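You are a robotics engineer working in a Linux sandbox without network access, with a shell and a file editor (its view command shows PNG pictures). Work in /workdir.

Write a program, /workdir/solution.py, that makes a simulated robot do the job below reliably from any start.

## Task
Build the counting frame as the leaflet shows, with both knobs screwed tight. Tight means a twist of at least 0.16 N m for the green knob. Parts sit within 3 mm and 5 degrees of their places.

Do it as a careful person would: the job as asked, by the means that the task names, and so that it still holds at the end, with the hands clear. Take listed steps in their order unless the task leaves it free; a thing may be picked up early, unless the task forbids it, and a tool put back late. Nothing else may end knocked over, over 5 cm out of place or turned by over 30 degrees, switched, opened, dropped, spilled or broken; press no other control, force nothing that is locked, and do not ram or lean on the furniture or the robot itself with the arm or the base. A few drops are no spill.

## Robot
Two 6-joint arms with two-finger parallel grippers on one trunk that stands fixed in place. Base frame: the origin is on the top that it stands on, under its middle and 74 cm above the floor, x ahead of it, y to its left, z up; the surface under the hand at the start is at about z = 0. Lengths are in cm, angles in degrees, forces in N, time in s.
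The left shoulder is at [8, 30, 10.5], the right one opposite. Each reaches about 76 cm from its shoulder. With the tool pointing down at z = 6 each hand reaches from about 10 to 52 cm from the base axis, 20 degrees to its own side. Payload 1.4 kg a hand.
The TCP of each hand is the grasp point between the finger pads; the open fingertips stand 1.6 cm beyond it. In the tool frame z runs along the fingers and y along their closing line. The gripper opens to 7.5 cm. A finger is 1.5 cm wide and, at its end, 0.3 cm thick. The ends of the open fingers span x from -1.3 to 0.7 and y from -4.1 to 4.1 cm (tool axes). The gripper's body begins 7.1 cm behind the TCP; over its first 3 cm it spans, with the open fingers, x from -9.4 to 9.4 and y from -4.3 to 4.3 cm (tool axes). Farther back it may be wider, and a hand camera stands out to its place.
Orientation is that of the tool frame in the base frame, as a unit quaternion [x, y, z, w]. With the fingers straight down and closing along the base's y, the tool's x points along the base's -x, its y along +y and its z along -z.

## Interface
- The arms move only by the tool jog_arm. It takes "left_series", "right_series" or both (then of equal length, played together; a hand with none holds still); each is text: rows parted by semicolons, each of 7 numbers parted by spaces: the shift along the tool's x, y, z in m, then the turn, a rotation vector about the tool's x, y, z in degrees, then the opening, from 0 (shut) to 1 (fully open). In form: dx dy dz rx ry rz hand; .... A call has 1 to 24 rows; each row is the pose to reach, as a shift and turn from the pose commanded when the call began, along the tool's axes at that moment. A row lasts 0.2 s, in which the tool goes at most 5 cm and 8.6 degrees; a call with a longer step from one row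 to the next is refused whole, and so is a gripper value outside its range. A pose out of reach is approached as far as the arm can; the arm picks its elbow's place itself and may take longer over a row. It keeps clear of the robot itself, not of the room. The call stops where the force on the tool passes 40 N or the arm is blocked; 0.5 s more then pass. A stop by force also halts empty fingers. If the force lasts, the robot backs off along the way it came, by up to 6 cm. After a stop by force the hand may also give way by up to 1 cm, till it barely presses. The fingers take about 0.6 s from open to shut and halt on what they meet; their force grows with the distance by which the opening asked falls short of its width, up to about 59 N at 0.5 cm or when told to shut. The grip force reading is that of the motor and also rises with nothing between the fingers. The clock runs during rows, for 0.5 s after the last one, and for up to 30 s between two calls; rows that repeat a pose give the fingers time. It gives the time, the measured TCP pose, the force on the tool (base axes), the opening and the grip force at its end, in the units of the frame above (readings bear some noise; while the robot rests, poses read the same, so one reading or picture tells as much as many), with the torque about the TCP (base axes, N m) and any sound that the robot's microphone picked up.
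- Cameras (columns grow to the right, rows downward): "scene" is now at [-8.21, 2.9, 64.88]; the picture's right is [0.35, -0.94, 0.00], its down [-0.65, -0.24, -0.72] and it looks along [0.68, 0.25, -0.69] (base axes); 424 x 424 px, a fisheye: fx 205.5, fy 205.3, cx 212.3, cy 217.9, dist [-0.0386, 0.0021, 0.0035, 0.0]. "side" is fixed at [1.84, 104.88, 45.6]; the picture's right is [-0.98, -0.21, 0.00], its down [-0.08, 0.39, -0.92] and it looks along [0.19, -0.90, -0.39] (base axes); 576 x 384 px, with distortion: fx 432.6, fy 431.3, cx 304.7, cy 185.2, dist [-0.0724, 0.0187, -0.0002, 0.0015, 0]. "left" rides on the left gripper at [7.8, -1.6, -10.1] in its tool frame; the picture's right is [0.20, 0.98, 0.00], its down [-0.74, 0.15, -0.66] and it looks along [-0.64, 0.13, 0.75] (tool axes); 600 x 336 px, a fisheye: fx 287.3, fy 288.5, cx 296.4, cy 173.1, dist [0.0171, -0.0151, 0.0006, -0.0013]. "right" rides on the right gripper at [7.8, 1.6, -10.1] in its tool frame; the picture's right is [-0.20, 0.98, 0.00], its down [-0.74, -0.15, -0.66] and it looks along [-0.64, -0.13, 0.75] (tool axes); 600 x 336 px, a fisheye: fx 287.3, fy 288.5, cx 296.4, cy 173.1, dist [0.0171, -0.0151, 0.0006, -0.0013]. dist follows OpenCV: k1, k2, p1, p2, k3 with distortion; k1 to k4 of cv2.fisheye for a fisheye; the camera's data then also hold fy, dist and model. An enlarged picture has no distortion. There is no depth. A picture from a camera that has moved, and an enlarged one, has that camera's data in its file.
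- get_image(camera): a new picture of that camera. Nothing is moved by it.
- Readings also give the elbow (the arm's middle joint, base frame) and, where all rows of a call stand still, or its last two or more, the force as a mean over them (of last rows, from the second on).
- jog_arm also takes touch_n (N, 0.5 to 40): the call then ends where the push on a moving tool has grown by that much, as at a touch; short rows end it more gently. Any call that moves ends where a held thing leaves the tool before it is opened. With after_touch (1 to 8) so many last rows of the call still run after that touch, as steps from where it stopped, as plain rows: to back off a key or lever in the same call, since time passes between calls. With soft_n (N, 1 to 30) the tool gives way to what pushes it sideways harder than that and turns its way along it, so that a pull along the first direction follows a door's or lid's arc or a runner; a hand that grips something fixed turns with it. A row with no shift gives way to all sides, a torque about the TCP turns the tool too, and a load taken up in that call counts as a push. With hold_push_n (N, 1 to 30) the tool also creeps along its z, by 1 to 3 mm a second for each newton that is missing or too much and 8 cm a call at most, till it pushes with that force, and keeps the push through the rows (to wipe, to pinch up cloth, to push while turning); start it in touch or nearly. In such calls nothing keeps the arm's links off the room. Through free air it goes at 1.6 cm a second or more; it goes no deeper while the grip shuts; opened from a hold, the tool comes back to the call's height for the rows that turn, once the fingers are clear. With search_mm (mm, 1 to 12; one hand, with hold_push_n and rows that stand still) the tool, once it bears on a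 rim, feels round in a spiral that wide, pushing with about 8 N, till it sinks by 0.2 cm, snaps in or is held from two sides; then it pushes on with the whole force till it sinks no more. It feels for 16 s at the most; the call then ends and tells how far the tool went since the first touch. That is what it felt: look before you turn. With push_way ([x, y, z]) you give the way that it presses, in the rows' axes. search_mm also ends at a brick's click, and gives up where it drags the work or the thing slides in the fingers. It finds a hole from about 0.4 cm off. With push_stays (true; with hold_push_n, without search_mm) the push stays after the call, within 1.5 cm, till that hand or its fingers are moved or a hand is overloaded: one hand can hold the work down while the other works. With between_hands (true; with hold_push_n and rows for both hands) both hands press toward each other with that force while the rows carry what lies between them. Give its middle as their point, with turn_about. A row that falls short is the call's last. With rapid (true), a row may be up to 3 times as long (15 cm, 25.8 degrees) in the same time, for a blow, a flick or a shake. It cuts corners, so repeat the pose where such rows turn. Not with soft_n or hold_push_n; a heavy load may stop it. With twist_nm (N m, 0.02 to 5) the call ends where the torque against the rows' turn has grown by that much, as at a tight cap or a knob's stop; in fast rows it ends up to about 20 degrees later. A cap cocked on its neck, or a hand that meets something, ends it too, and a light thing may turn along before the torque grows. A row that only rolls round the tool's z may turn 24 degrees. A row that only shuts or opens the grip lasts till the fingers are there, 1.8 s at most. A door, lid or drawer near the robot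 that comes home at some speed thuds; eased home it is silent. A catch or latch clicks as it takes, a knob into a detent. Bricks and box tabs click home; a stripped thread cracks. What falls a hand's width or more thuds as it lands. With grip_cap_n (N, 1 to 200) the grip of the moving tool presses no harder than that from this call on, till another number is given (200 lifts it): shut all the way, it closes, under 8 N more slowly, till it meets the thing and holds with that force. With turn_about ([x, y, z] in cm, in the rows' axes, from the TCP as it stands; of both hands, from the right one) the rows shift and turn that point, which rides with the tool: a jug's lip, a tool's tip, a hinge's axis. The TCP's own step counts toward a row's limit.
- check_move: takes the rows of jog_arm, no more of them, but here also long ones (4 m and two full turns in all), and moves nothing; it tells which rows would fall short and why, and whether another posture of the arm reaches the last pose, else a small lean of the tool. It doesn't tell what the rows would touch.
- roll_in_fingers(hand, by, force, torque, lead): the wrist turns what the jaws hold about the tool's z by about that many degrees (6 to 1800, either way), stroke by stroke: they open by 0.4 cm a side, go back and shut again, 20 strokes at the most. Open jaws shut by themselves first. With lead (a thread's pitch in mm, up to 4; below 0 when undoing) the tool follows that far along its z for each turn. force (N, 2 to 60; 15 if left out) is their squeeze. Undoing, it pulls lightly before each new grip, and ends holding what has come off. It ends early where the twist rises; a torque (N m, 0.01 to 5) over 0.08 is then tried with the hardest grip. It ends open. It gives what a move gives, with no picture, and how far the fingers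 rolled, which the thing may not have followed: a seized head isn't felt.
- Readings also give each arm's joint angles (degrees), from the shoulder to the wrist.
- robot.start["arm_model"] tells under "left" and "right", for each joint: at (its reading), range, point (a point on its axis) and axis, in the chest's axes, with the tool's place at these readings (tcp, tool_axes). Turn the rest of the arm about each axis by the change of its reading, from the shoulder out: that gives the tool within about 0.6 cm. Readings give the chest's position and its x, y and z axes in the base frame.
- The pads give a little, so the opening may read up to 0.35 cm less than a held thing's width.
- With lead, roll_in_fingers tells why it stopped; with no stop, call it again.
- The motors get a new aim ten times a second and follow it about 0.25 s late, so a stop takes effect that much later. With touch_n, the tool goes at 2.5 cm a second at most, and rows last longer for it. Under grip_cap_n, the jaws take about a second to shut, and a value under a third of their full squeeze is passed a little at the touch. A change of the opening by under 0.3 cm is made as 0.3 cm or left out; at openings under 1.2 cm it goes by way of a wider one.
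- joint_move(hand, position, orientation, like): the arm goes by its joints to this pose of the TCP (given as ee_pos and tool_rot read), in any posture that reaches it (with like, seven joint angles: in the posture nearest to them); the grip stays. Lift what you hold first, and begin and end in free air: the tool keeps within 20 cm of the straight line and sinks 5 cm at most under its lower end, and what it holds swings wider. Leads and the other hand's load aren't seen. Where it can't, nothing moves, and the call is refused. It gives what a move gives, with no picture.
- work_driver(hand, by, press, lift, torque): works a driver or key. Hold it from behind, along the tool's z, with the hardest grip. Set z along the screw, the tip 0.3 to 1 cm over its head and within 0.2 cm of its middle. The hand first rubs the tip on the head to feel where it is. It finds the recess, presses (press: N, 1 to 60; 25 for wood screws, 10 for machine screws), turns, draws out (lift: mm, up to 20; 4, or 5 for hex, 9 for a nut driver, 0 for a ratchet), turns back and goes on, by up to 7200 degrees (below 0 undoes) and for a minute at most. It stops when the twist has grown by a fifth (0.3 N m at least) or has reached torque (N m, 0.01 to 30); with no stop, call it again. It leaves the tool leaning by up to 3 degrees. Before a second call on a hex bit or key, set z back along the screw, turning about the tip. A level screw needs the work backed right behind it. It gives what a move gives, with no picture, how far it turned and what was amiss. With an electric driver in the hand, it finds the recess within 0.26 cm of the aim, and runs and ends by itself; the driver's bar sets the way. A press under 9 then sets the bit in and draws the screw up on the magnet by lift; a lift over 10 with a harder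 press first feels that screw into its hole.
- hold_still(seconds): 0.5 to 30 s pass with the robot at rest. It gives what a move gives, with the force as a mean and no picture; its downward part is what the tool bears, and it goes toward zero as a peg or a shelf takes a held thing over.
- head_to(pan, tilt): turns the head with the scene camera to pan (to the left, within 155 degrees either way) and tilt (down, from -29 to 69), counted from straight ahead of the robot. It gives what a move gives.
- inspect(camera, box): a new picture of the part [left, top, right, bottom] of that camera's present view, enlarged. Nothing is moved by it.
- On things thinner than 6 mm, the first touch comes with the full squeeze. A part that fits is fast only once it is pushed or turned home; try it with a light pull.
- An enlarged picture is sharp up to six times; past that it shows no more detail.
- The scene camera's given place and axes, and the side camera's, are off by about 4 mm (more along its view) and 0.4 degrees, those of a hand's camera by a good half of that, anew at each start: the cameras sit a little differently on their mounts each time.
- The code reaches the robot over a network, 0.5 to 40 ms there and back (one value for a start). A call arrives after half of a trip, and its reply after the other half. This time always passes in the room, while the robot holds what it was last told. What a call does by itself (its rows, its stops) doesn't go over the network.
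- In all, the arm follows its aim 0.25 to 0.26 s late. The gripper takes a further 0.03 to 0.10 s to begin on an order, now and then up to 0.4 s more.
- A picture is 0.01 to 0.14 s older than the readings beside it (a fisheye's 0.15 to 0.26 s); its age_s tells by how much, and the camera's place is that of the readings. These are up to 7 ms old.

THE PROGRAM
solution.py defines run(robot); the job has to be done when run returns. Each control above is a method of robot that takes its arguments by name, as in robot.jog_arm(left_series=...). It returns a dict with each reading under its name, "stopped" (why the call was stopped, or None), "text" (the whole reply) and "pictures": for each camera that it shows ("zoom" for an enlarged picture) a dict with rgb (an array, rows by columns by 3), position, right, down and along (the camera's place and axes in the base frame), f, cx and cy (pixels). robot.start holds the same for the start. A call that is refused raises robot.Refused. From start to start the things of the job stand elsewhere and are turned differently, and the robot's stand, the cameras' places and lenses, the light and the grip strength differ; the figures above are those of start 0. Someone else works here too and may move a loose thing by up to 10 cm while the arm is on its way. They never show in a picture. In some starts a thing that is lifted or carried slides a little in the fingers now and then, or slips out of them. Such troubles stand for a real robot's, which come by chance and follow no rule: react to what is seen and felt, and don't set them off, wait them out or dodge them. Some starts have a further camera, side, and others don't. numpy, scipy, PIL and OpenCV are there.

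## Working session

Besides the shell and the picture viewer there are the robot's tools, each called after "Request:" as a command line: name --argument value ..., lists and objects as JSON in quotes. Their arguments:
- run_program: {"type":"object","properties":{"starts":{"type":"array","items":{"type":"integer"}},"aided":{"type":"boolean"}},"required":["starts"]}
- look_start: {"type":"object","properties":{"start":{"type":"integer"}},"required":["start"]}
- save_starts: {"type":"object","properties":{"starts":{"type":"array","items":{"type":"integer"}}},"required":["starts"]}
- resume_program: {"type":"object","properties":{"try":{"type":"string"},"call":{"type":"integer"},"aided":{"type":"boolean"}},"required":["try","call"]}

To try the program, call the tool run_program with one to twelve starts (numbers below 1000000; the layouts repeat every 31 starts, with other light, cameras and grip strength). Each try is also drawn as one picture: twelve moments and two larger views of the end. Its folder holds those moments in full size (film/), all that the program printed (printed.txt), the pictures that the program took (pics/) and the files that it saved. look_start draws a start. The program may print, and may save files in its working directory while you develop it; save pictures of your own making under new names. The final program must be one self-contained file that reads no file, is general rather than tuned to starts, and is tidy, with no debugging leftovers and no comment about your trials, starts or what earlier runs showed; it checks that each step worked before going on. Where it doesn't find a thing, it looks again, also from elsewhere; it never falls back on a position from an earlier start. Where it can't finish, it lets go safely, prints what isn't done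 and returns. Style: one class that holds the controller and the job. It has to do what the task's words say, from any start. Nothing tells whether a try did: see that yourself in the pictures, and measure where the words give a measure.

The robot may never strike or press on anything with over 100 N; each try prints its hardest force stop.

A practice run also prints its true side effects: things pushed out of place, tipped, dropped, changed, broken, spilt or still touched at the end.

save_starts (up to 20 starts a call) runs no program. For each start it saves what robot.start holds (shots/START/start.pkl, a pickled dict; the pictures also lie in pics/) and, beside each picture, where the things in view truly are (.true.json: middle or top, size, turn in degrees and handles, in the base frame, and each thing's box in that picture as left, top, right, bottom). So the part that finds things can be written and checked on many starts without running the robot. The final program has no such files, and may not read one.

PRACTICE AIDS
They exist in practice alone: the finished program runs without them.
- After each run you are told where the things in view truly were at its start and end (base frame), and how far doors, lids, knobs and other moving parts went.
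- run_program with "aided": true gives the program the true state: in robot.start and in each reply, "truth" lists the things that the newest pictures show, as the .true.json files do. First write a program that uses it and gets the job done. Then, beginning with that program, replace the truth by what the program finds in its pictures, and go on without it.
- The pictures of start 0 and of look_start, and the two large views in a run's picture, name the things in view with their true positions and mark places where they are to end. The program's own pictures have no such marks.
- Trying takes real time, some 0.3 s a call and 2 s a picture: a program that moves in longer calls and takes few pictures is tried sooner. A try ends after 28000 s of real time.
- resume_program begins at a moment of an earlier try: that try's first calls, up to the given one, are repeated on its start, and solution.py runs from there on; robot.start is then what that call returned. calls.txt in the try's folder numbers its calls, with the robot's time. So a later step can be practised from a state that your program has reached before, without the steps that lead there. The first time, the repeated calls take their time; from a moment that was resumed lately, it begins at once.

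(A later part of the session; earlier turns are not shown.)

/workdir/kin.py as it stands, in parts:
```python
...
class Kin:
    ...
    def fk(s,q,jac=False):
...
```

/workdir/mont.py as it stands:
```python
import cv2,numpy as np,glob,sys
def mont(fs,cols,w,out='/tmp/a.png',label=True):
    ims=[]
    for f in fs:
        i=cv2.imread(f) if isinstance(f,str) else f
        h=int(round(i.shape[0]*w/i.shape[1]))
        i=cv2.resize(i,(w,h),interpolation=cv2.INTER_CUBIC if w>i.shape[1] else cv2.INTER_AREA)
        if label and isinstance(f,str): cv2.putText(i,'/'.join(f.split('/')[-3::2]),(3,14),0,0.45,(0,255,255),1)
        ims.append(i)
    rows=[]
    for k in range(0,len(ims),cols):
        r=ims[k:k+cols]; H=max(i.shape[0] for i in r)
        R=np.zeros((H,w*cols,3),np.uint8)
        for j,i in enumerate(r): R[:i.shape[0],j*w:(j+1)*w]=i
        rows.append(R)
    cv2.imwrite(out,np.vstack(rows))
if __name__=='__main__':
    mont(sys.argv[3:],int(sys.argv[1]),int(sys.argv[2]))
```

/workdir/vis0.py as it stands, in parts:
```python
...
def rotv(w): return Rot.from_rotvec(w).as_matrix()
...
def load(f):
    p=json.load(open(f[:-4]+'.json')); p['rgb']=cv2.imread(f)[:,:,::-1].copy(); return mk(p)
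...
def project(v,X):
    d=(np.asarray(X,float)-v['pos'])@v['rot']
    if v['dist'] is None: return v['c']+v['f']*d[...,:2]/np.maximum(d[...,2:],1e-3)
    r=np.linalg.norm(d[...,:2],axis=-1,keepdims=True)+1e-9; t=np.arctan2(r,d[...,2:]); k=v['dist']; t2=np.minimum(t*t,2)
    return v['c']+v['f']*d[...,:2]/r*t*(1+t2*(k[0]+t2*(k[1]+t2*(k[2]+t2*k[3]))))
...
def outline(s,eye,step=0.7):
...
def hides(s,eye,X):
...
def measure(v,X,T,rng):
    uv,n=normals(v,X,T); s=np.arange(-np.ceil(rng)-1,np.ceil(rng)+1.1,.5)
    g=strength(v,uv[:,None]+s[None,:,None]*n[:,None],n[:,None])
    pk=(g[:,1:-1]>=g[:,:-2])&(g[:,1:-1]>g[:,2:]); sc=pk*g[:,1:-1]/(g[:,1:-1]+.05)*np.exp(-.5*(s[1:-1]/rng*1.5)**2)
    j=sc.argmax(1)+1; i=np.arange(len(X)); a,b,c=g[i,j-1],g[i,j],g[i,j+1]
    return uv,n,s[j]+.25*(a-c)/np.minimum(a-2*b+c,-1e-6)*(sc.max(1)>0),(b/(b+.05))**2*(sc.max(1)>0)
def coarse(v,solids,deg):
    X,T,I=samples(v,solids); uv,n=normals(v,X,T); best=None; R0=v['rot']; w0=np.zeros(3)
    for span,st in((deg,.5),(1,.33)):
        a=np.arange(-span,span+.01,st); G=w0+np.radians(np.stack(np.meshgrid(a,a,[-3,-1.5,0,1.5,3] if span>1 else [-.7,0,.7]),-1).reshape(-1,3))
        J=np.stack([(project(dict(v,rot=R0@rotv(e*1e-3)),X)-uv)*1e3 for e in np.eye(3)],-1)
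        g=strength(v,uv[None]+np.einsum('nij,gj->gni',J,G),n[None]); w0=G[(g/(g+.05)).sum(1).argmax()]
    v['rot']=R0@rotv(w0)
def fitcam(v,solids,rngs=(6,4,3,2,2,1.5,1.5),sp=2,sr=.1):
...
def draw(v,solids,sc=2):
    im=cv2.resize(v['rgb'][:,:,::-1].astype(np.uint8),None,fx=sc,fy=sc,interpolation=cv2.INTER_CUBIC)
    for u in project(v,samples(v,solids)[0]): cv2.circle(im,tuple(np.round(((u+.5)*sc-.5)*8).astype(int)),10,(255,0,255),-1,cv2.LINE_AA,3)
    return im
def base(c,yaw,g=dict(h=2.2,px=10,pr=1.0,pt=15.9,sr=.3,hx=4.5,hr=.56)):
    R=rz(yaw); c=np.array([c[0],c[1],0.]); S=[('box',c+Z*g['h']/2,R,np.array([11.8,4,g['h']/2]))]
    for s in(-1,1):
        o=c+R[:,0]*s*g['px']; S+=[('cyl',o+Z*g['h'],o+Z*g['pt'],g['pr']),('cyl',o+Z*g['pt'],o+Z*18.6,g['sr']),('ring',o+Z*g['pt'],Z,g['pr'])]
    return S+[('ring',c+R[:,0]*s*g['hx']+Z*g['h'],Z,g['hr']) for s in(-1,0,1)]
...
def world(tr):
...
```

View /tmp/a.png

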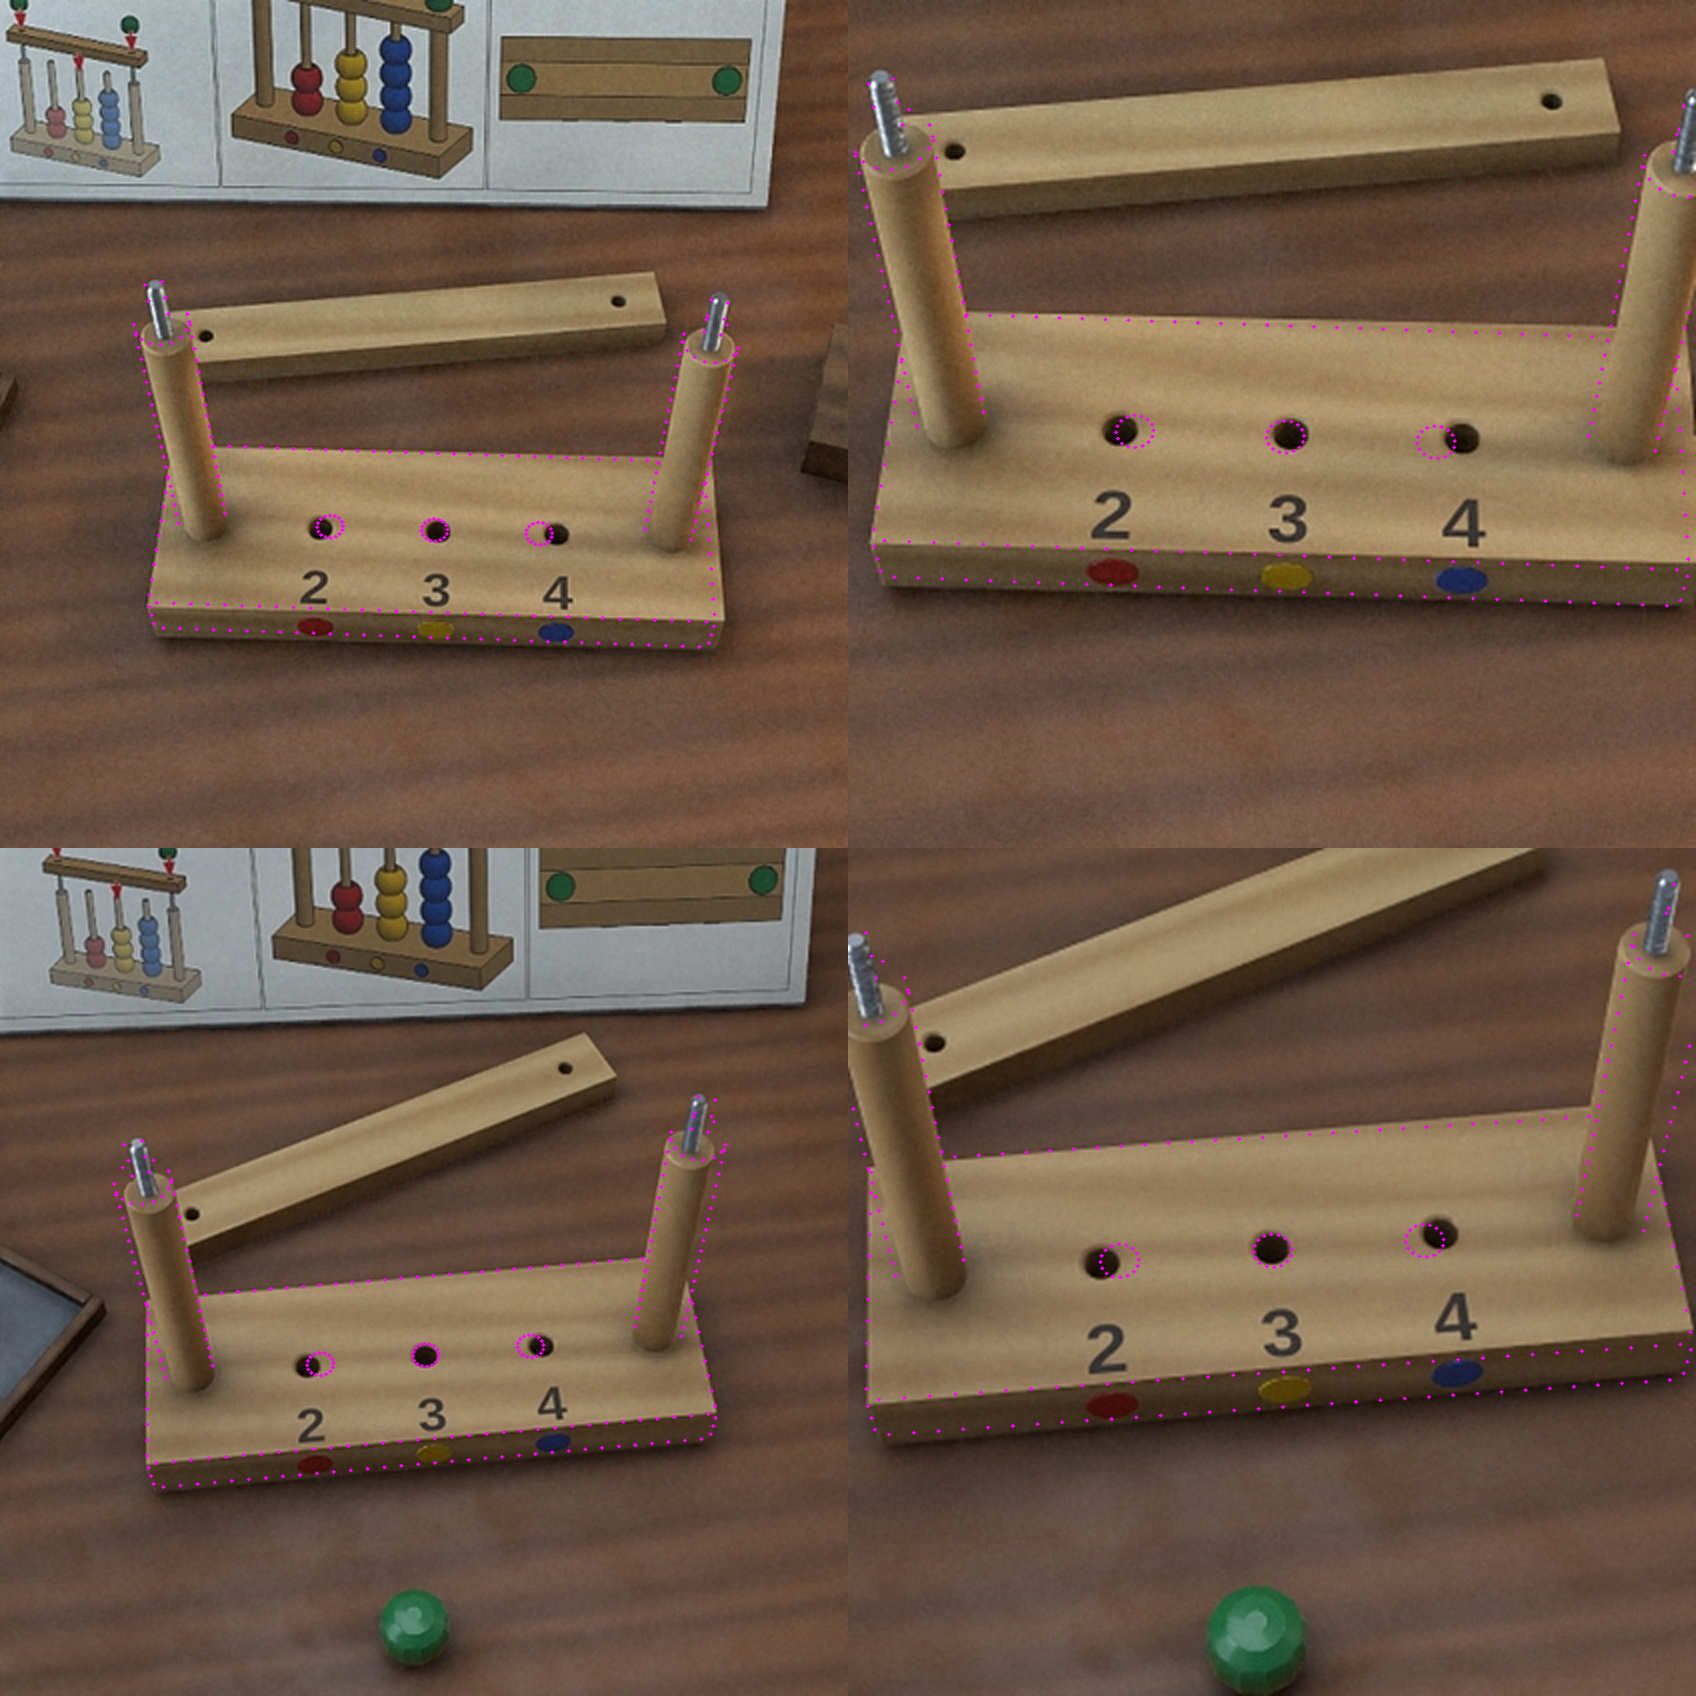

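```bash
cd /workdir; cat > t2.py <<'E'
from vis0 import *
import vis0
from mont import mont
G=dict(h=2.4,px=10,pr=.9,pt=15.7,sr=.3,hx=5.0,hr=.55)
def W(tr,G):
    S=world([t for t in tr if 'base' not in t['name']]); b=[t for t in tr if 'base' in t['name']][0]
    return base(b['centre'],b['yaw'],G),S
V=[];ims=[]
for st in (3,7,11):
    run=f'runs/006_start{st}'
    tr=pickle.load(open(run+'/start.pkl','rb'))['truth']
    for f in sorted(glob.glob(run+'/pics/*.png')):
        if 'side' in f or 'scene' in f or '000_' in f: continue
        B,S=W(tr,G); v=load(f); v['p0']=v['pos'].copy(); v['R0']=v['rot'].copy(); v['fn']=f; v['tr']=tr
        if 'zoom' in f: coarse(v,B,1.5); q=fitcam(v,B,sp=.4,sr=.01)
        else: coarse(v,B+S,7); q=fitcam(v,B+S)
        v['q']=q[0]; V.append(v)
        print(f[9:],round(q[0],2),q[1][:3],np.degrees(q[1][3:]),v['pos']-v['p0'],np.degrees(Rot.from_matrix(v['rot']@v['R0'].T).as_rotvec()))
        if len(V)%10==3: ims.append(draw(v,B+S))
mont(ims,3,640)
for v in V: v.pop('g')
pickle.dump(V,open('/tmp/V.pkl','wb'))
E
python3 t2.py | awk 'NR%2==1' | cut -c1-150
```

```text
start3/pics/003_zoom.png 0.23 [0.2  0.19 0.18] [0.13 0.2  0.16] [-0.02  0.06 -0.02] [ 0.01 -0.47  0.1 ]
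start3/pics/007_left.png 0.28 [0.05 0.07 0.08] [0.11 0.18 0.13] [ 0.26 -0.08 -0.43] [-0.68 -1.38  2.9 ]
start3/pics/012_left.png 0.21 [0.04 0.06 0.06] [0.1  0.17 0.1 ] [-0.15 -0.43 -0.68] [ 0.59 -1.67  3.54]
start3/pics/017_left.png 0.31 [0.15 0.12 0.14] [0.21 0.41 0.16] [ 0.13  0.04 -0.83] [ 1.42 -1.46  2.81]
start3/pics/021_left.png 0.17 [0.04 0.03 0.05] [0.08 0.17 0.07] [-0.12 -0.43 -0.29] [ 0.82 -0.3   3.33]
start3/pics/026_left.png 0.22 [0.06 0.07 0.08] [0.12 0.2  0.11] [ 0.   -0.17 -0.64] [ 0.07 -1.54  2.96]
start3/pics/031_left.png 0.2 [0.08 0.04 0.09] [0.1  0.23 0.07] [-0.36 -0.51 -0.18] [ 0.98 -0.51  3.13]
start3/pics/036_left.png 0.19 [0.06 0.04 0.09] [0.08 0.2  0.09] [-0.13 -0.57 -0.18] [ 0.47 -0.43  3.34]
start3/pics/042_left.png 0.19 [0.12 0.09 0.11] [0.16 0.21 0.15] [-0.9  -0.15 -0.61] [ 0.09 -0.68  3.  ]
start3/pics/047_left.png 0.2 [0.09 0.09 0.15] [0.19 0.16 0.13] [-0.77  0.18 -0.44] [-0.27 -0.34  3.08]
start3/pics/052_left.png 0.22 [0.07 0.07 0.09] [0.08 0.16 0.08] [-0.47 -0.15 -1.04] [-0.04 -1.71  2.73]
start3/pics/056_left.png 0.23 [0.06 0.06 0.07] [0.08 0.15 0.07] [-0.62 -0.11 -1.03] [ 0.02 -1.83  2.67]
start3/pics/061_left.png 0.23 [0.06 0.07 0.07] [0.1  0.15 0.07] [-0.54 -0.16 -0.53] [-0.   -1.12  3.03]
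start3/pics/066_left.png 0.18 [0.11 0.09 0.13] [0.16 0.2  0.13] [-0.83 -0.01 -0.51] [-0.07 -0.57  3.22]
start3/pics/071_left.png 0.18 [0.09 0.08 0.1 ] [0.15 0.14 0.12] [-0.7  -0.07 -0.45] [-0.11 -0.84  3.12]
start3/pics/079_right.png 0.2 [0.08 0.06 0.09] [0.1  0.13 0.07] [-0.12  0.51  0.06] [ 0.91 -1.13  1.73]
start3/pics/083_right.png 0.15 [0.09 0.08 0.17] [0.13 0.22 0.11] [-0.36  0.06 -0.53] [ 0.81 -0.65  2.38]
start3/pics/088_right.png 0.23 [0.09 0.07 0.11] [0.11 0.16 0.08] [-0.41  0.47 -0.08] [ 0.94 -0.78  1.76]
start3/pics/093_right.png 0.25 [0.06 0.06 0.08] [0.1  0.11 0.07] [ 0.07  0.6  -0.04] [ 1.28 -0.64  1.84]
start3/pics/098_right.png 0.22 [0.07 0.06 0.09] [0.1  0.13 0.07] [-0.16  0.59 -0.18] [ 1.11 -0.48  1.97]
start3/pics/102_right.png 0.24 [0.07 0.06 0.09] [0.11 0.12 0.07] [ 0.1   0.49 -0.  ] [ 1.05 -0.43  1.76]
start3/pics/107_right.png 0.22 [0.07 0.06 0.14] [0.13 0.17 0.07] [ 0.02  0.57 -0.03] [1.   0.35 1.91]
start7/pics/003_zoom.png 0.23 [0.23 0.21 0.21] [0.13 0.23 0.17] [-0.09  0.15  0.25] [-0.18  0.3  -0.08]
start7/pics/007_left.png 0.19 [0.04 0.07 0.07] [0.1  0.15 0.14] [-0.7  -0.01 -0.32] [-0.72 -2.16 -1.47]
start7/pics/012_left.png 0.19 [0.05 0.05 0.08] [0.09 0.19 0.08] [-0.28  0.42 -0.36] [-1.02 -1.63 -1.46]
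start7/pics/017_left.png 0.32 [0.09 0.13 0.1 ] [0.21 0.25 0.14] [-0.79  0.12 -0.15] [-1.12 -2.12 -1.17]
start7/pics/021_left.png 0.19 [0.05 0.03 0.06] [0.08 0.19 0.07] [-0.36  0.34 -0.26] [-1.16 -1.38 -1.36]
start7/pics/026_left.png 0.18 [0.06 0.05 0.09] [0.13 0.18 0.06] [-0.4   0.42 -0.25] [-1.39 -2.06 -1.46]
start7/pics/031_left.png 0.27 [0.07 0.09 0.11] [0.18 0.29 0.14] [-0.77  0.27 -0.08] [-1.28 -1.74 -1.7 ]
start7/pics/036_left.png 0.32 [0.09 0.11 0.1 ] [0.13 0.2  0.14] [-0.94  0.12 -0.01] [-1.6  -1.33 -1.84]
start7/pics/042_left.png 0.25 [0.08 0.11 0.18] [0.25 0.16 0.11] [-0.15  0.59 -0.29] [-1.71 -2.14 -1.33]
start7/pics/046_left.png 0.23 [0.1  0.12 0.14] [0.17 0.21 0.13] [-0.81  0.57 -0.75] [-2.03 -1.33 -2.27]
start7/pics/051_left.png 0.25 [0.08 0.1  0.11] [0.18 0.15 0.1 ] [-0.66  0.58 -0.63] [-2.38 -1.33 -1.72]
start7/pics/056_left.png 0.23 [0.09 0.12 0.18] [0.25 0.17 0.12] [-0.54  0.44 -0.14] [-1.76 -1.11 -1.57]
start7/pics/060_left.png 0.19 [0.13 0.11 0.13] [0.12 0.26 0.11] [-0.23  0.54  0.38] [-1.16  1.14 -2.4 ]
start7/pics/065_left.png 0.26 [0.07 0.1  0.1 ] [0.11 0.15 0.1 ] [-0.97  0.72 -0.76] [-1.77 -1.44 -2.34]
start7/pics/070_left.png 0.25 [0.09 0.09 0.11] [0.14 0.18 0.1 ] [-0.85  0.37 -0.74] [-1.89 -2.45 -1.46]
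start7/pics/078_right.png 0.25 [0.06 0.06 0.11] [0.12 0.13 0.07] [-1.03  0.15  0.18] [ 0.51 -0.29 -2.12]
start7/pics/082_right.png 0.19 [0.09 0.07 0.14] [0.15 0.16 0.11] [-1.22  0.11 -0.15] [ 0.66 -0.85 -1.6 ]
start7/pics/087_right.png 0.2 [0.11 0.09 0.12] [0.11 0.23 0.1 ] [-0.53  0.21 -0.23] [ 0.94  0.18 -1.45]
start7/pics/092_right.png 0.23 [0.08 0.06 0.13] [0.12 0.14 0.09] [-1.18 -0.09  0.13] [ 0.7  -0.55 -1.66]
start7/pics/096_right.png 0.25 [0.07 0.06 0.12] [0.12 0.13 0.08] [-1.02 -0.11  0.21] [ 0.4  -0.71 -1.96]
start7/pics/101_right.png 0.25 [0.08 0.07 0.11] [0.11 0.13 0.08] [-0.88 -0.27  0.07] [ 0.52 -0.61 -1.82]
start7/pics/105_right.png 0.25 [0.07 0.06 0.13] [0.13 0.13 0.08] [-0.88 -0.06  0.42] [ 0.3  -0.26 -2.03]
start11/pics/003_zoom.png 0.22 [0.17 0.19 0.17] [0.14 0.18 0.15] [-0.79 -0.4   1.06] [-0.01  0.38  0.62]
start11/pics/007_left.png 0.28 [0.03 0.07 0.06] [0.1  0.15 0.14] [ 0.35  0.31 -0.38] [ 0.22  0.41 -0.39]
start11/pics/012_left.png 0.19 [0.04 0.07 0.07] [0.12 0.16 0.13] [ 0.21  0.26 -0.71] [ 0.07  0.01 -0.42]
start11/pics/017_left.png 0.33 [0.05 0.08 0.08] [0.13 0.18 0.14] [ 0.31 -0.08 -0.46] [-0.3   0.95  0.18]
start11/pics/021_left.png 0.33 [0.09 0.1  0.13] [0.16 0.31 0.18] [ 0.08  0.44 -0.55] [-0.3   0.11 -0.72]
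start11/pics/026_left.png 0.32 [0.05 0.1  0.1 ] [0.12 0.19 0.16] [ 0.27 -0.03 -0.44] [-0.59  0.31 -0.19]
start11/pics/031_left.png 0.34 [0.13 0.12 0.12] [0.21 0.32 0.22] [ 0.17  0.4  -0.47] [-0.5   0.06  0.17]
start11/pics/035_left.png 0.29 [0.08 0.12 0.11] [0.33 0.29 0.25] [ 0.22  0.04 -0.53] [0.01 1.05 0.09]
start11/pics/042_left.png 0.26 [0.07 0.07 0.09] [0.12 0.14 0.11] [-0.15  0.59 -1.1 ] [ 0.43 -0.68 -0.26]
start11/pics/047_left.png 0.39 [0.11 0.08 0.13] [0.16 0.2  0.1 ] [ 0.03  0.27 -0.75] [ 1.74  0.33 -0.28]
start11/pics/051_left.png 0.35 [0.09 0.08 0.11] [0.14 0.16 0.1 ] [ 0.18  0.42 -0.78] [ 1.79  0.5  -0.38]
start11/pics/057_left.png 0.3 [0.08 0.07 0.11] [0.14 0.13 0.13] [-0.12  0.29 -0.37] [0.57 0.49 0.04]
start11/pics/062_left.png 0.39 [0.14 0.06 0.13] [0.15 0.24 0.13] [-0.    0.51 -1.02] [ 2.27 -0.26 -0.47]
start11/pics/069_right.png 0.23 [0.07 0.06 0.09] [0.11 0.13 0.07] [-0.14  0.64  0.64] [-1.53 -4.    0.7 ]
start11/pics/074_right.png 0.25 [0.06 0.06 0.09] [0.1  0.12 0.08] [0.11 0.55 0.25] [-0.45 -3.75  0.84]
start11/pics/079_right.png 0.21 [0.09 0.07 0.13] [0.11 0.17 0.1 ] [-0.18  0.31 -0.67] [ 0.1  -4.34  0.98]
start11/pics/083_right.png 0.25 [0.06 0.06 0.1 ] [0.11 0.12 0.08] [-0.06  0.46  0.52] [-0.55 -4.09  1.01]
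start11/pics/088_right.png 0.23 [0.07 0.07 0.11] [0.12 0.13 0.08] [0.02 0.36 0.57] [-1.07 -3.79  0.71]
start11/pics/093_right.png 0.24 [0.07 0.06 0.1 ] [0.11 0.13 0.08] [0.32 0.37 0.02] [ 0.32 -3.77  1.57]
start11/pics/097_right.png 0.24 [0.09 0.07 0.14] [0.11 0.15 0.1 ] [-0.31  0.52 -0.23] [ 0.53 -4.27  0.24]
```

View /tmp/a.png

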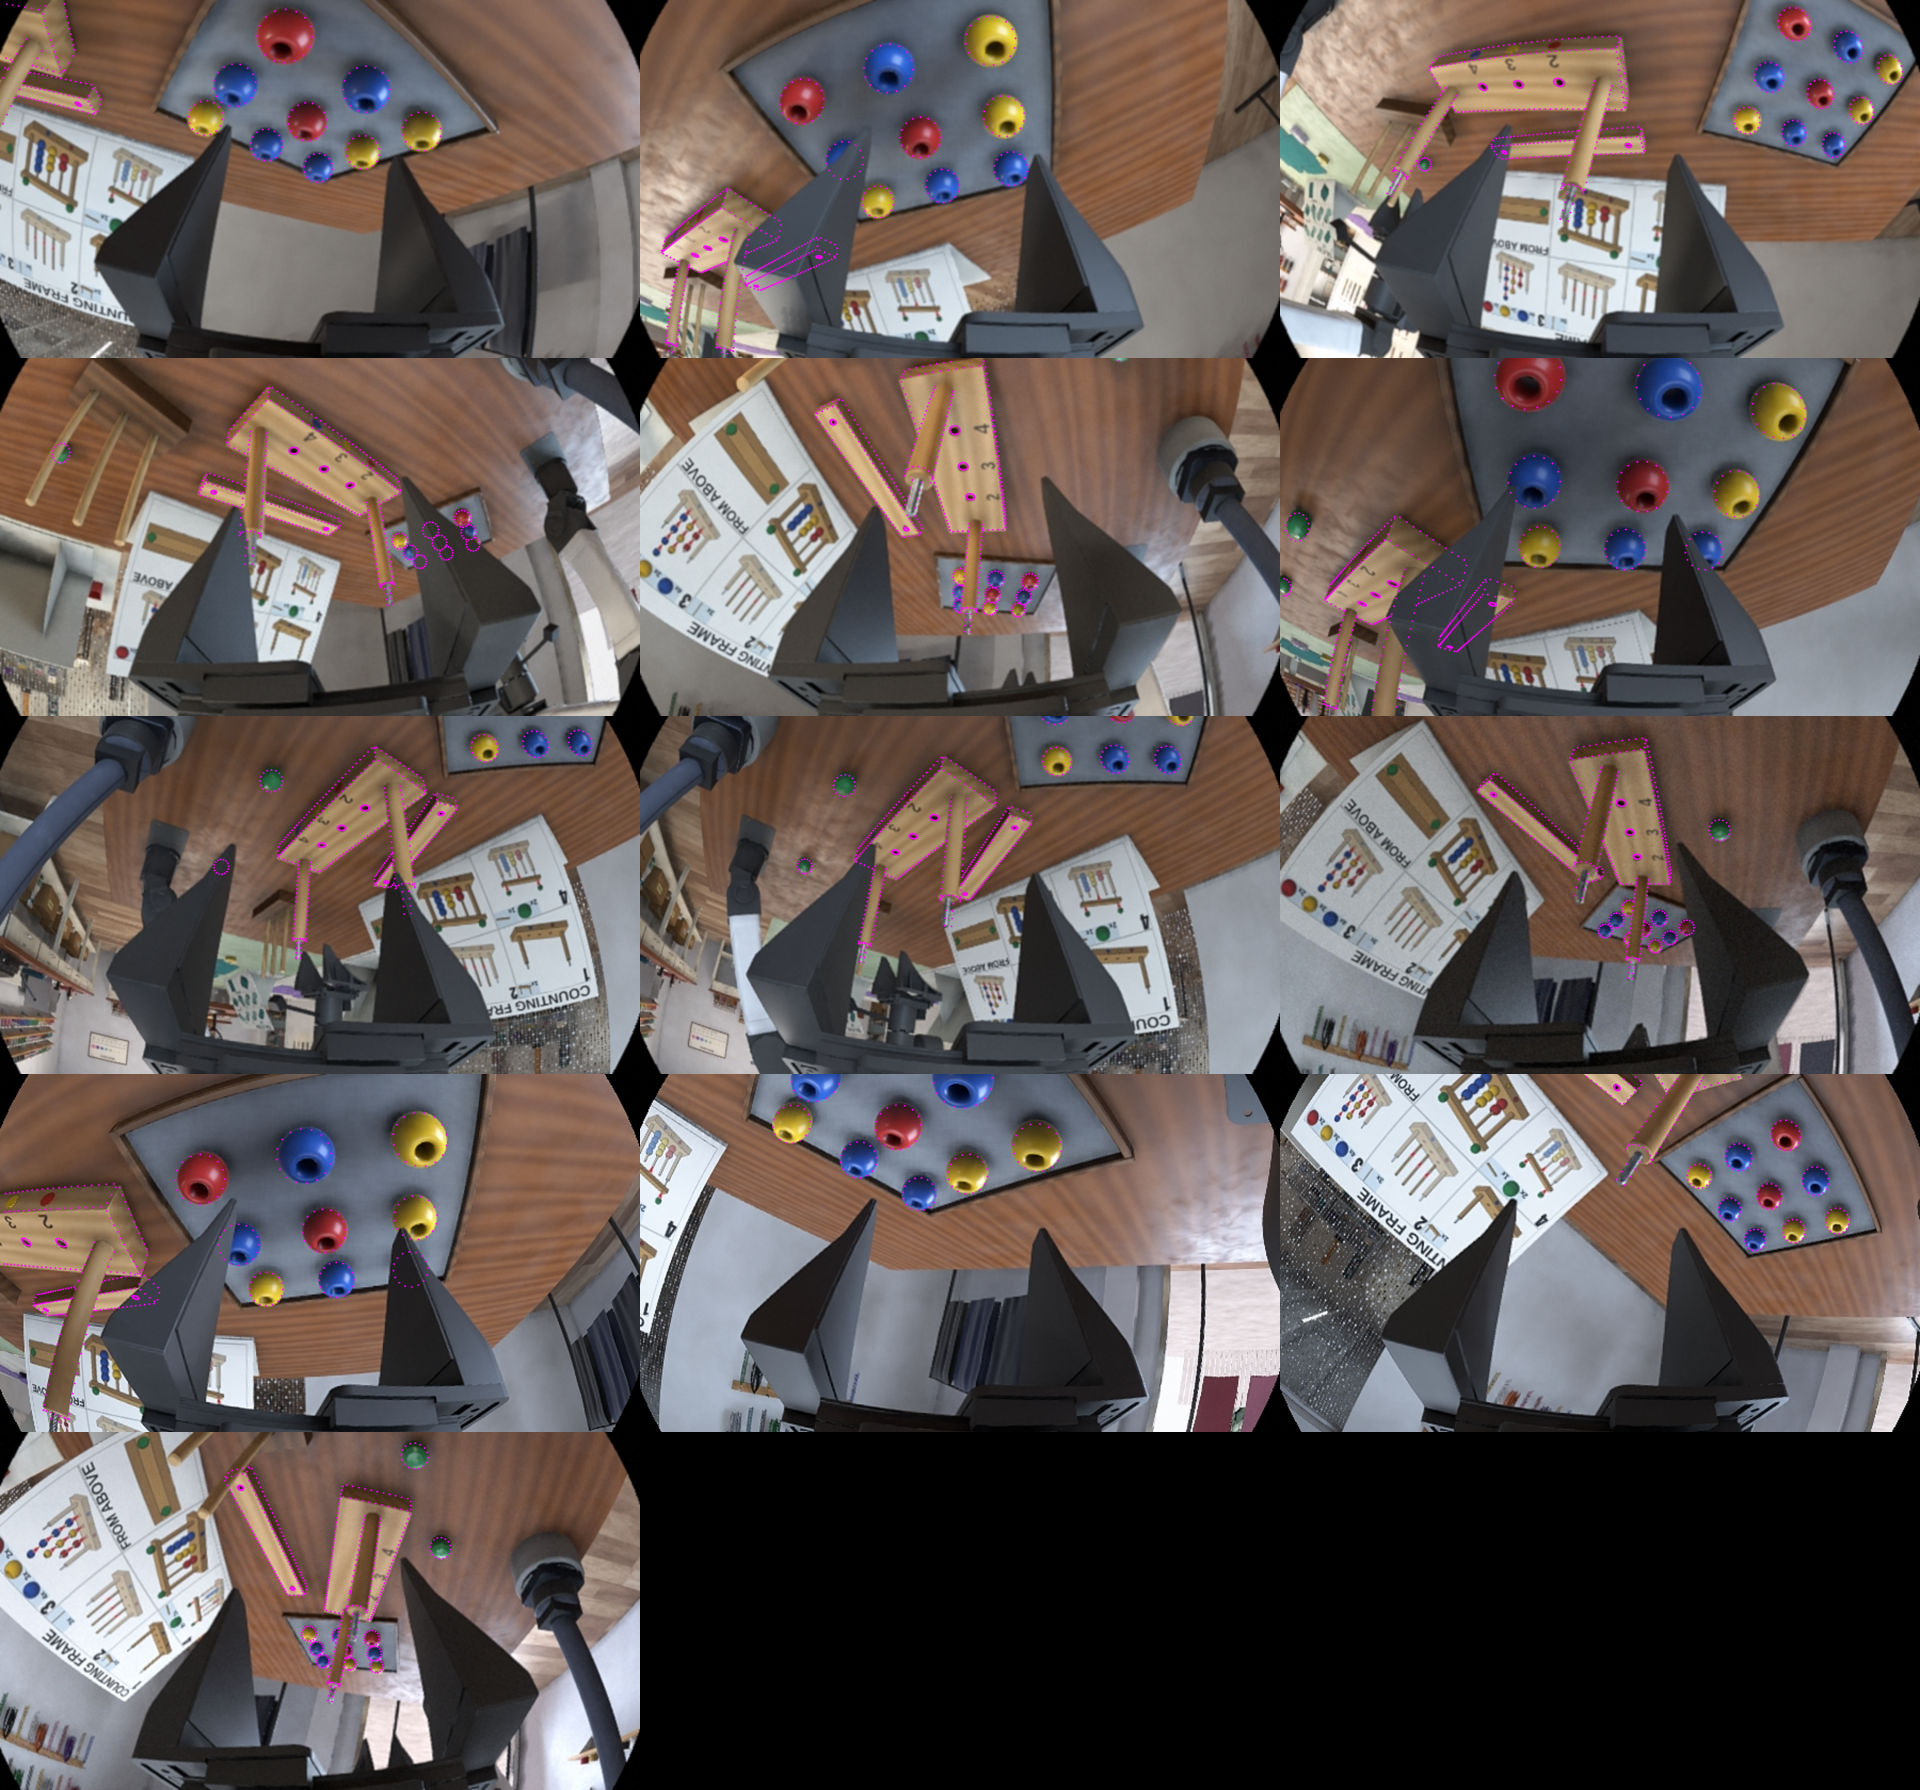

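```bash
cd /workdir; cat > t3.py <<'E'
from vis0 import *
from kin import Kin
V=pickle.load(open('/tmp/V.pkl','rb'))
for st in (3,7,11):
    run=f'runs/006_start{st}'; s=pickle.load(open(run+'/start.pkl','rb')); log=pickle.load(open(run+'/log.pkl','rb'))
    for h in('left','right'):
        k=Kin(s['arm_model'][h],np.array(s['chest position']))
        rows=[];Y=[];Q=[];fke=[]
        gi=[(i,l) for i,l in enumerate(log) if l[1]=='get_image' and l[2]['camera']==h]
        vs=[v for v in V if run in v['fn'] and v['fn'].endswith(h+'.png')]
        qprev=None;SG=[]
        for (i,l),v in zip(gi,vs):
            r=log[i-1][3]; q=np.array(r[h+'_joint angles'])[[0,1,3,4,5,6]]
            p,R,J,P=k.fk(q,True); fke.append(np.r_[p-r[h+'_ee_pos'],np.degrees(Rot.from_matrix(R@Rot.from_quat(r[h+'_tool_rot']).as_matrix().T).as_rotvec())])
            A=J[3:].T; Jc=np.vstack([np.cross(A,v['p0']-P).T*np.pi/180,A.T])
            M=np.zeros((6,6)); M[:3,:3]=R; M[3:,3:]=R
            sg=np.zeros(6) if qprev is None else np.sign(q-qprev); qprev=q; SG.append(sg)
            rows.append(np.c_[Jc,M,Jc*sg]); Y.append(np.r_[v['pos']-v['p0'],np.degrees(Rot.from_matrix(v['rot']@v['R0'].T).as_rotvec())]);Q.append(q)
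        Y=np.array(Y); rows=np.array(rows)
        print(st,h,len(Y),'fk err',np.abs(fke).max(0),'std',Y.std(0))
        for n in(12,18):
            A=rows[:,:,:n].reshape(-1,n); W=np.tile([1/.15]*3+[1/.3]*3,len(Y)); pr=np.array([1/2]*6+[1/.2]*3+[1/.25]*3+[1/.5]*6)[:n]
            w=np.ones(len(A))
            for _ in range(5):
                x=np.linalg.lstsq(np.vstack([A*(W*w)[:,None],np.diag(pr)]),np.r_[Y.ravel()*W*w,np.zeros(n)],rcond=None)[0]
                res=(Y.ravel()-A@x); w=1/np.sqrt(1+(res*W/2)**2)
            res=res.reshape(-1,6); print('  ',x,'res',np.median(np.abs(res),0)*1.48)
E
python3 t3.py
cat > t4.py <<'E'
from vis0 import *
V=pickle.load(open('/tmp/V.pkl','rb'))
V=[v for v in V if v['q']>0 and ('zoom' in v['fn'] or int(v['fn'].split('/')[-1][:3])>40)]
G=dict(h=2.4,px=10,pr=.9,pt=15.7,sr=.3,hx=5.0,hr=.55); K=list(G)
for it in range(4):
    HH=np.zeros((7,7)); bb=np.zeros(7)
    for v in V:
        b=[t for t in v['tr'] if 'base' in t['name']][0]; B=base(b['centre'],b['yaw'],G)
        fitcam(v,B,(2.5,2,1.5),sp=1,sr=.03); v.pop('g')
        def allp(G):
            S=base(b['centre'],b['yaw'],G); o=[outline(s,v['pos'],.8) for s in S]; return np.vstack([a for a,_ in o]),np.vstack([a for _,a in o])
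        X,T=allp(G); ok=np.ones(len(X),bool)
        for s in B: ok&=~hides(s,v['pos'],X)
        uv=project(v,X); ok&=(uv>2).all(1)&(uv<np.array(v['rgb'].shape[1::-1])-3).all(1)
        Xs=[allp({**G,k:G[k]+1e-4})[0] for k in K]
        if any(len(x)!=len(X) for x in Xs) or ok.sum()<20: continue
        X,T=X[ok],T[ok]; uv,n,d,w=measure(v,X,T,2.5); v.pop('g')
        J=np.stack([((project(dict(v,pos=v['pos']+e*1e-3),X)-uv)*n).sum(1)*1e3 for e in np.eye(3)]+[((project(dict(v,rot=rotv(e*1e-4)@v['rot']),X)-uv)*n).sum(1)*1e4 for e in np.eye(3)]+[((project(v,x[ok])-uv)*n).sum(1)*1e4 for x in Xs],1)
        W=w/(1+(d/.8)**2)**2; H=J.T@(J*W[:,None])+np.diag([1]*3+[100]*3+[0]*7); g=J.T@(W*d)
        M=H[6:,:6]@np.linalg.inv(H[:6,:6]); HH+=H[6:,6:]-M@H[:6,6:]; bb+=g[6:]-M@g[:6]
    x=np.linalg.solve(HH+np.eye(7),bb); G={k:G[k]+1.5*dx for k,dx in zip(K,x)}; print({k:round(float(a),3) for k,a in G.items()})
E
python3 t4.py
```

```text
3 left 28 fk err [0.04 0.05 0.04 0.1  0.13 0.14] std [0.34 0.21 0.25 0.55 0.52 0.26]
   [ 0.36 -1.74  0.97 -0.39  1.55  2.93 -0.02  0.22  0.53  0.03 -0.08 -0.12] res [0.24 0.17 0.21 0.3  0.34 0.24]
   [ 0.33 -1.62  0.78 -0.4   1.62  2.88  0.05  0.19  0.54  0.1  -0.04 -0.11 -0.02  0.05 -0.03 -0.15  0.05 -0.28] res [0.25 0.16 0.2  0.35 0.44 0.2 ]
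3 right 14 fk err [0.02 0.06 0.05 0.17 0.1  0.15] std [0.26 0.36 0.29 0.18 0.48 0.29]
   [ 1.94 -0.74  0.54 -0.64 -0.28 -0.13 -0.1  -0.04 -0.03  0.11 -0.27  0.  ] res [0.2  0.15 0.13 0.18 0.39 0.47]
   [ 1.93 -0.91  0.67 -0.63 -0.22 -0.1  -0.15 -0.05 -0.03  0.11 -0.34  0.01  0.17  0.2  -0.07 -0.16 -0.11 -0.11] res [0.17 0.14 0.14 0.23 0.36 0.17]
7 left 28 fk err [0.05 0.05 0.08 0.12 0.13 0.14] std [0.29 0.19 0.3  0.81 0.91 0.43]
   [ 0.2  -2.05  1.28 -1.38 -0.89 -1.19  0.36 -0.13 -0.09 -0.15 -0.01  0.04] res [0.25 0.26 0.28 0.27 0.56 0.33]
   [ 0.19 -1.95  1.22 -1.38 -0.85 -1.29  0.38 -0.14 -0.08 -0.11 -0.08  0.05  0.    0.09  0.06 -0.05 -0.08 -0.23] res [0.27 0.25 0.28 0.29 0.58 0.19]
7 right 14 fk err [0.04 0.05 0.07 0.07 0.16 0.14] std [0.19 0.18 0.37 0.27 0.46 0.28]
   [ 0.91 -0.92 -0.2   0.26  0.52  2.53  0.15  0.14 -0.04  0.2   0.17  0.  ] res [0.1  0.13 0.2  0.15 0.43 0.33]
   [ 0.84 -0.94 -0.17  0.27  0.58  2.49  0.12  0.17 -0.02  0.15  0.07 -0.01  0.2  -0.07 -0.15 -0.13 -0.06  0.06] res [0.13 0.1  0.19 0.13 0.41 0.2 ]
11 left 23 fk err [0.04 0.05 0.05 0.15 0.14 0.13] std [0.17 0.28 0.21 0.87 0.42 0.7 ]
   [-0.21 -0.15  0.69  0.59  0.02 -0.54 -0.24 -0.06  0.41  0.1  -0.54  0.04] res [0.35 0.24 0.13 0.61 0.25 0.42]
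   [-0.21 -0.14  0.7   0.54  0.02 -0.7  -0.23 -0.04  0.39  0.08 -0.55  0.03 -0.08  0.13  0.19 -0.05 -0.04 -0.41] res [0.24 0.22 0.1  0.55 0.31 0.16]
11 right 14 fk err [0.04 0.05 0.04 0.13 0.13 0.14] std [0.27 0.16 0.43 0.73 0.26 0.46]
   [ 2.34 -0.5  -0.16 -1.53  3.62  0.32 -0.03  0.13  0.05  0.01 -0.06 -0.04] res [0.32 0.12 0.09 0.19 0.36 0.42]
   [ 2.32 -0.28 -0.35 -1.48  3.64  0.27  0.05  0.14  0.06  0.05 -0.14 -0.04 -0.23 -0.02  0.01 -0.07 -0.2  -0.49] res [0.21 0.07 0.1  0.18 0.25 0.25]
{'h': 2.4, 'px': 10.0, 'pr': 0.9, 'pt': 15.7, 'sr': 0.3, 'hx': 5.0, 'hr': 0.55}
{'h': 2.4, 'px': 10.0, 'pr': 0.9, 'pt': 15.7, 'sr': 0.3, 'hx': 5.0, 'hr': 0.55}
{'h': 2.4, 'px': 10.0, 'pr': 0.9, 'pt': 15.7, 'sr': 0.3, 'hx': 5.0, 'hr': 0.55}
{'h': 2.4, 'px': 10.0, 'pr': 0.9, 'pt': 15.7, 'sr': 0.3, 'hx': 5.0, 'hr': 0.55}
```

```bash
cd /workdir; sed -i 's/outline(s,v\[.pos.\],.8)/outline(s,v["pos"],.77)/; s/if any(len(x)!=len(X) for x in Xs) or ok.sum()<20: continue/if any(len(x)!=len(X) for x in Xs) or ok.sum()<20: print("skip",[len(x) for x in Xs],len(X),ok.sum()); continue/' t4.py; python3 t4.py | tail -8
```

```text
{'h': 2.438, 'px': 9.892, 'pr': 0.887, 'pt': 15.631, 'sr': 0.304, 'hx': 5.01, 'hr': 0.445}
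{'h': 2.448, 'px': 9.838, 'pr': 0.883, 'pt': 15.606, 'sr': 0.305, 'hx': 4.985, 'hr': 0.408}
{'h': 2.447, 'px': 9.804, 'pr': 0.882, 'pt': 15.567, 'sr': 0.307, 'hx': 4.974, 'hr': 0.389}
{'h': 2.451, 'px': 9.795, 'pr': 0.882, 'pt': 15.538, 'sr': 0.306, 'hx': 4.973, 'hr': 0.381}
```

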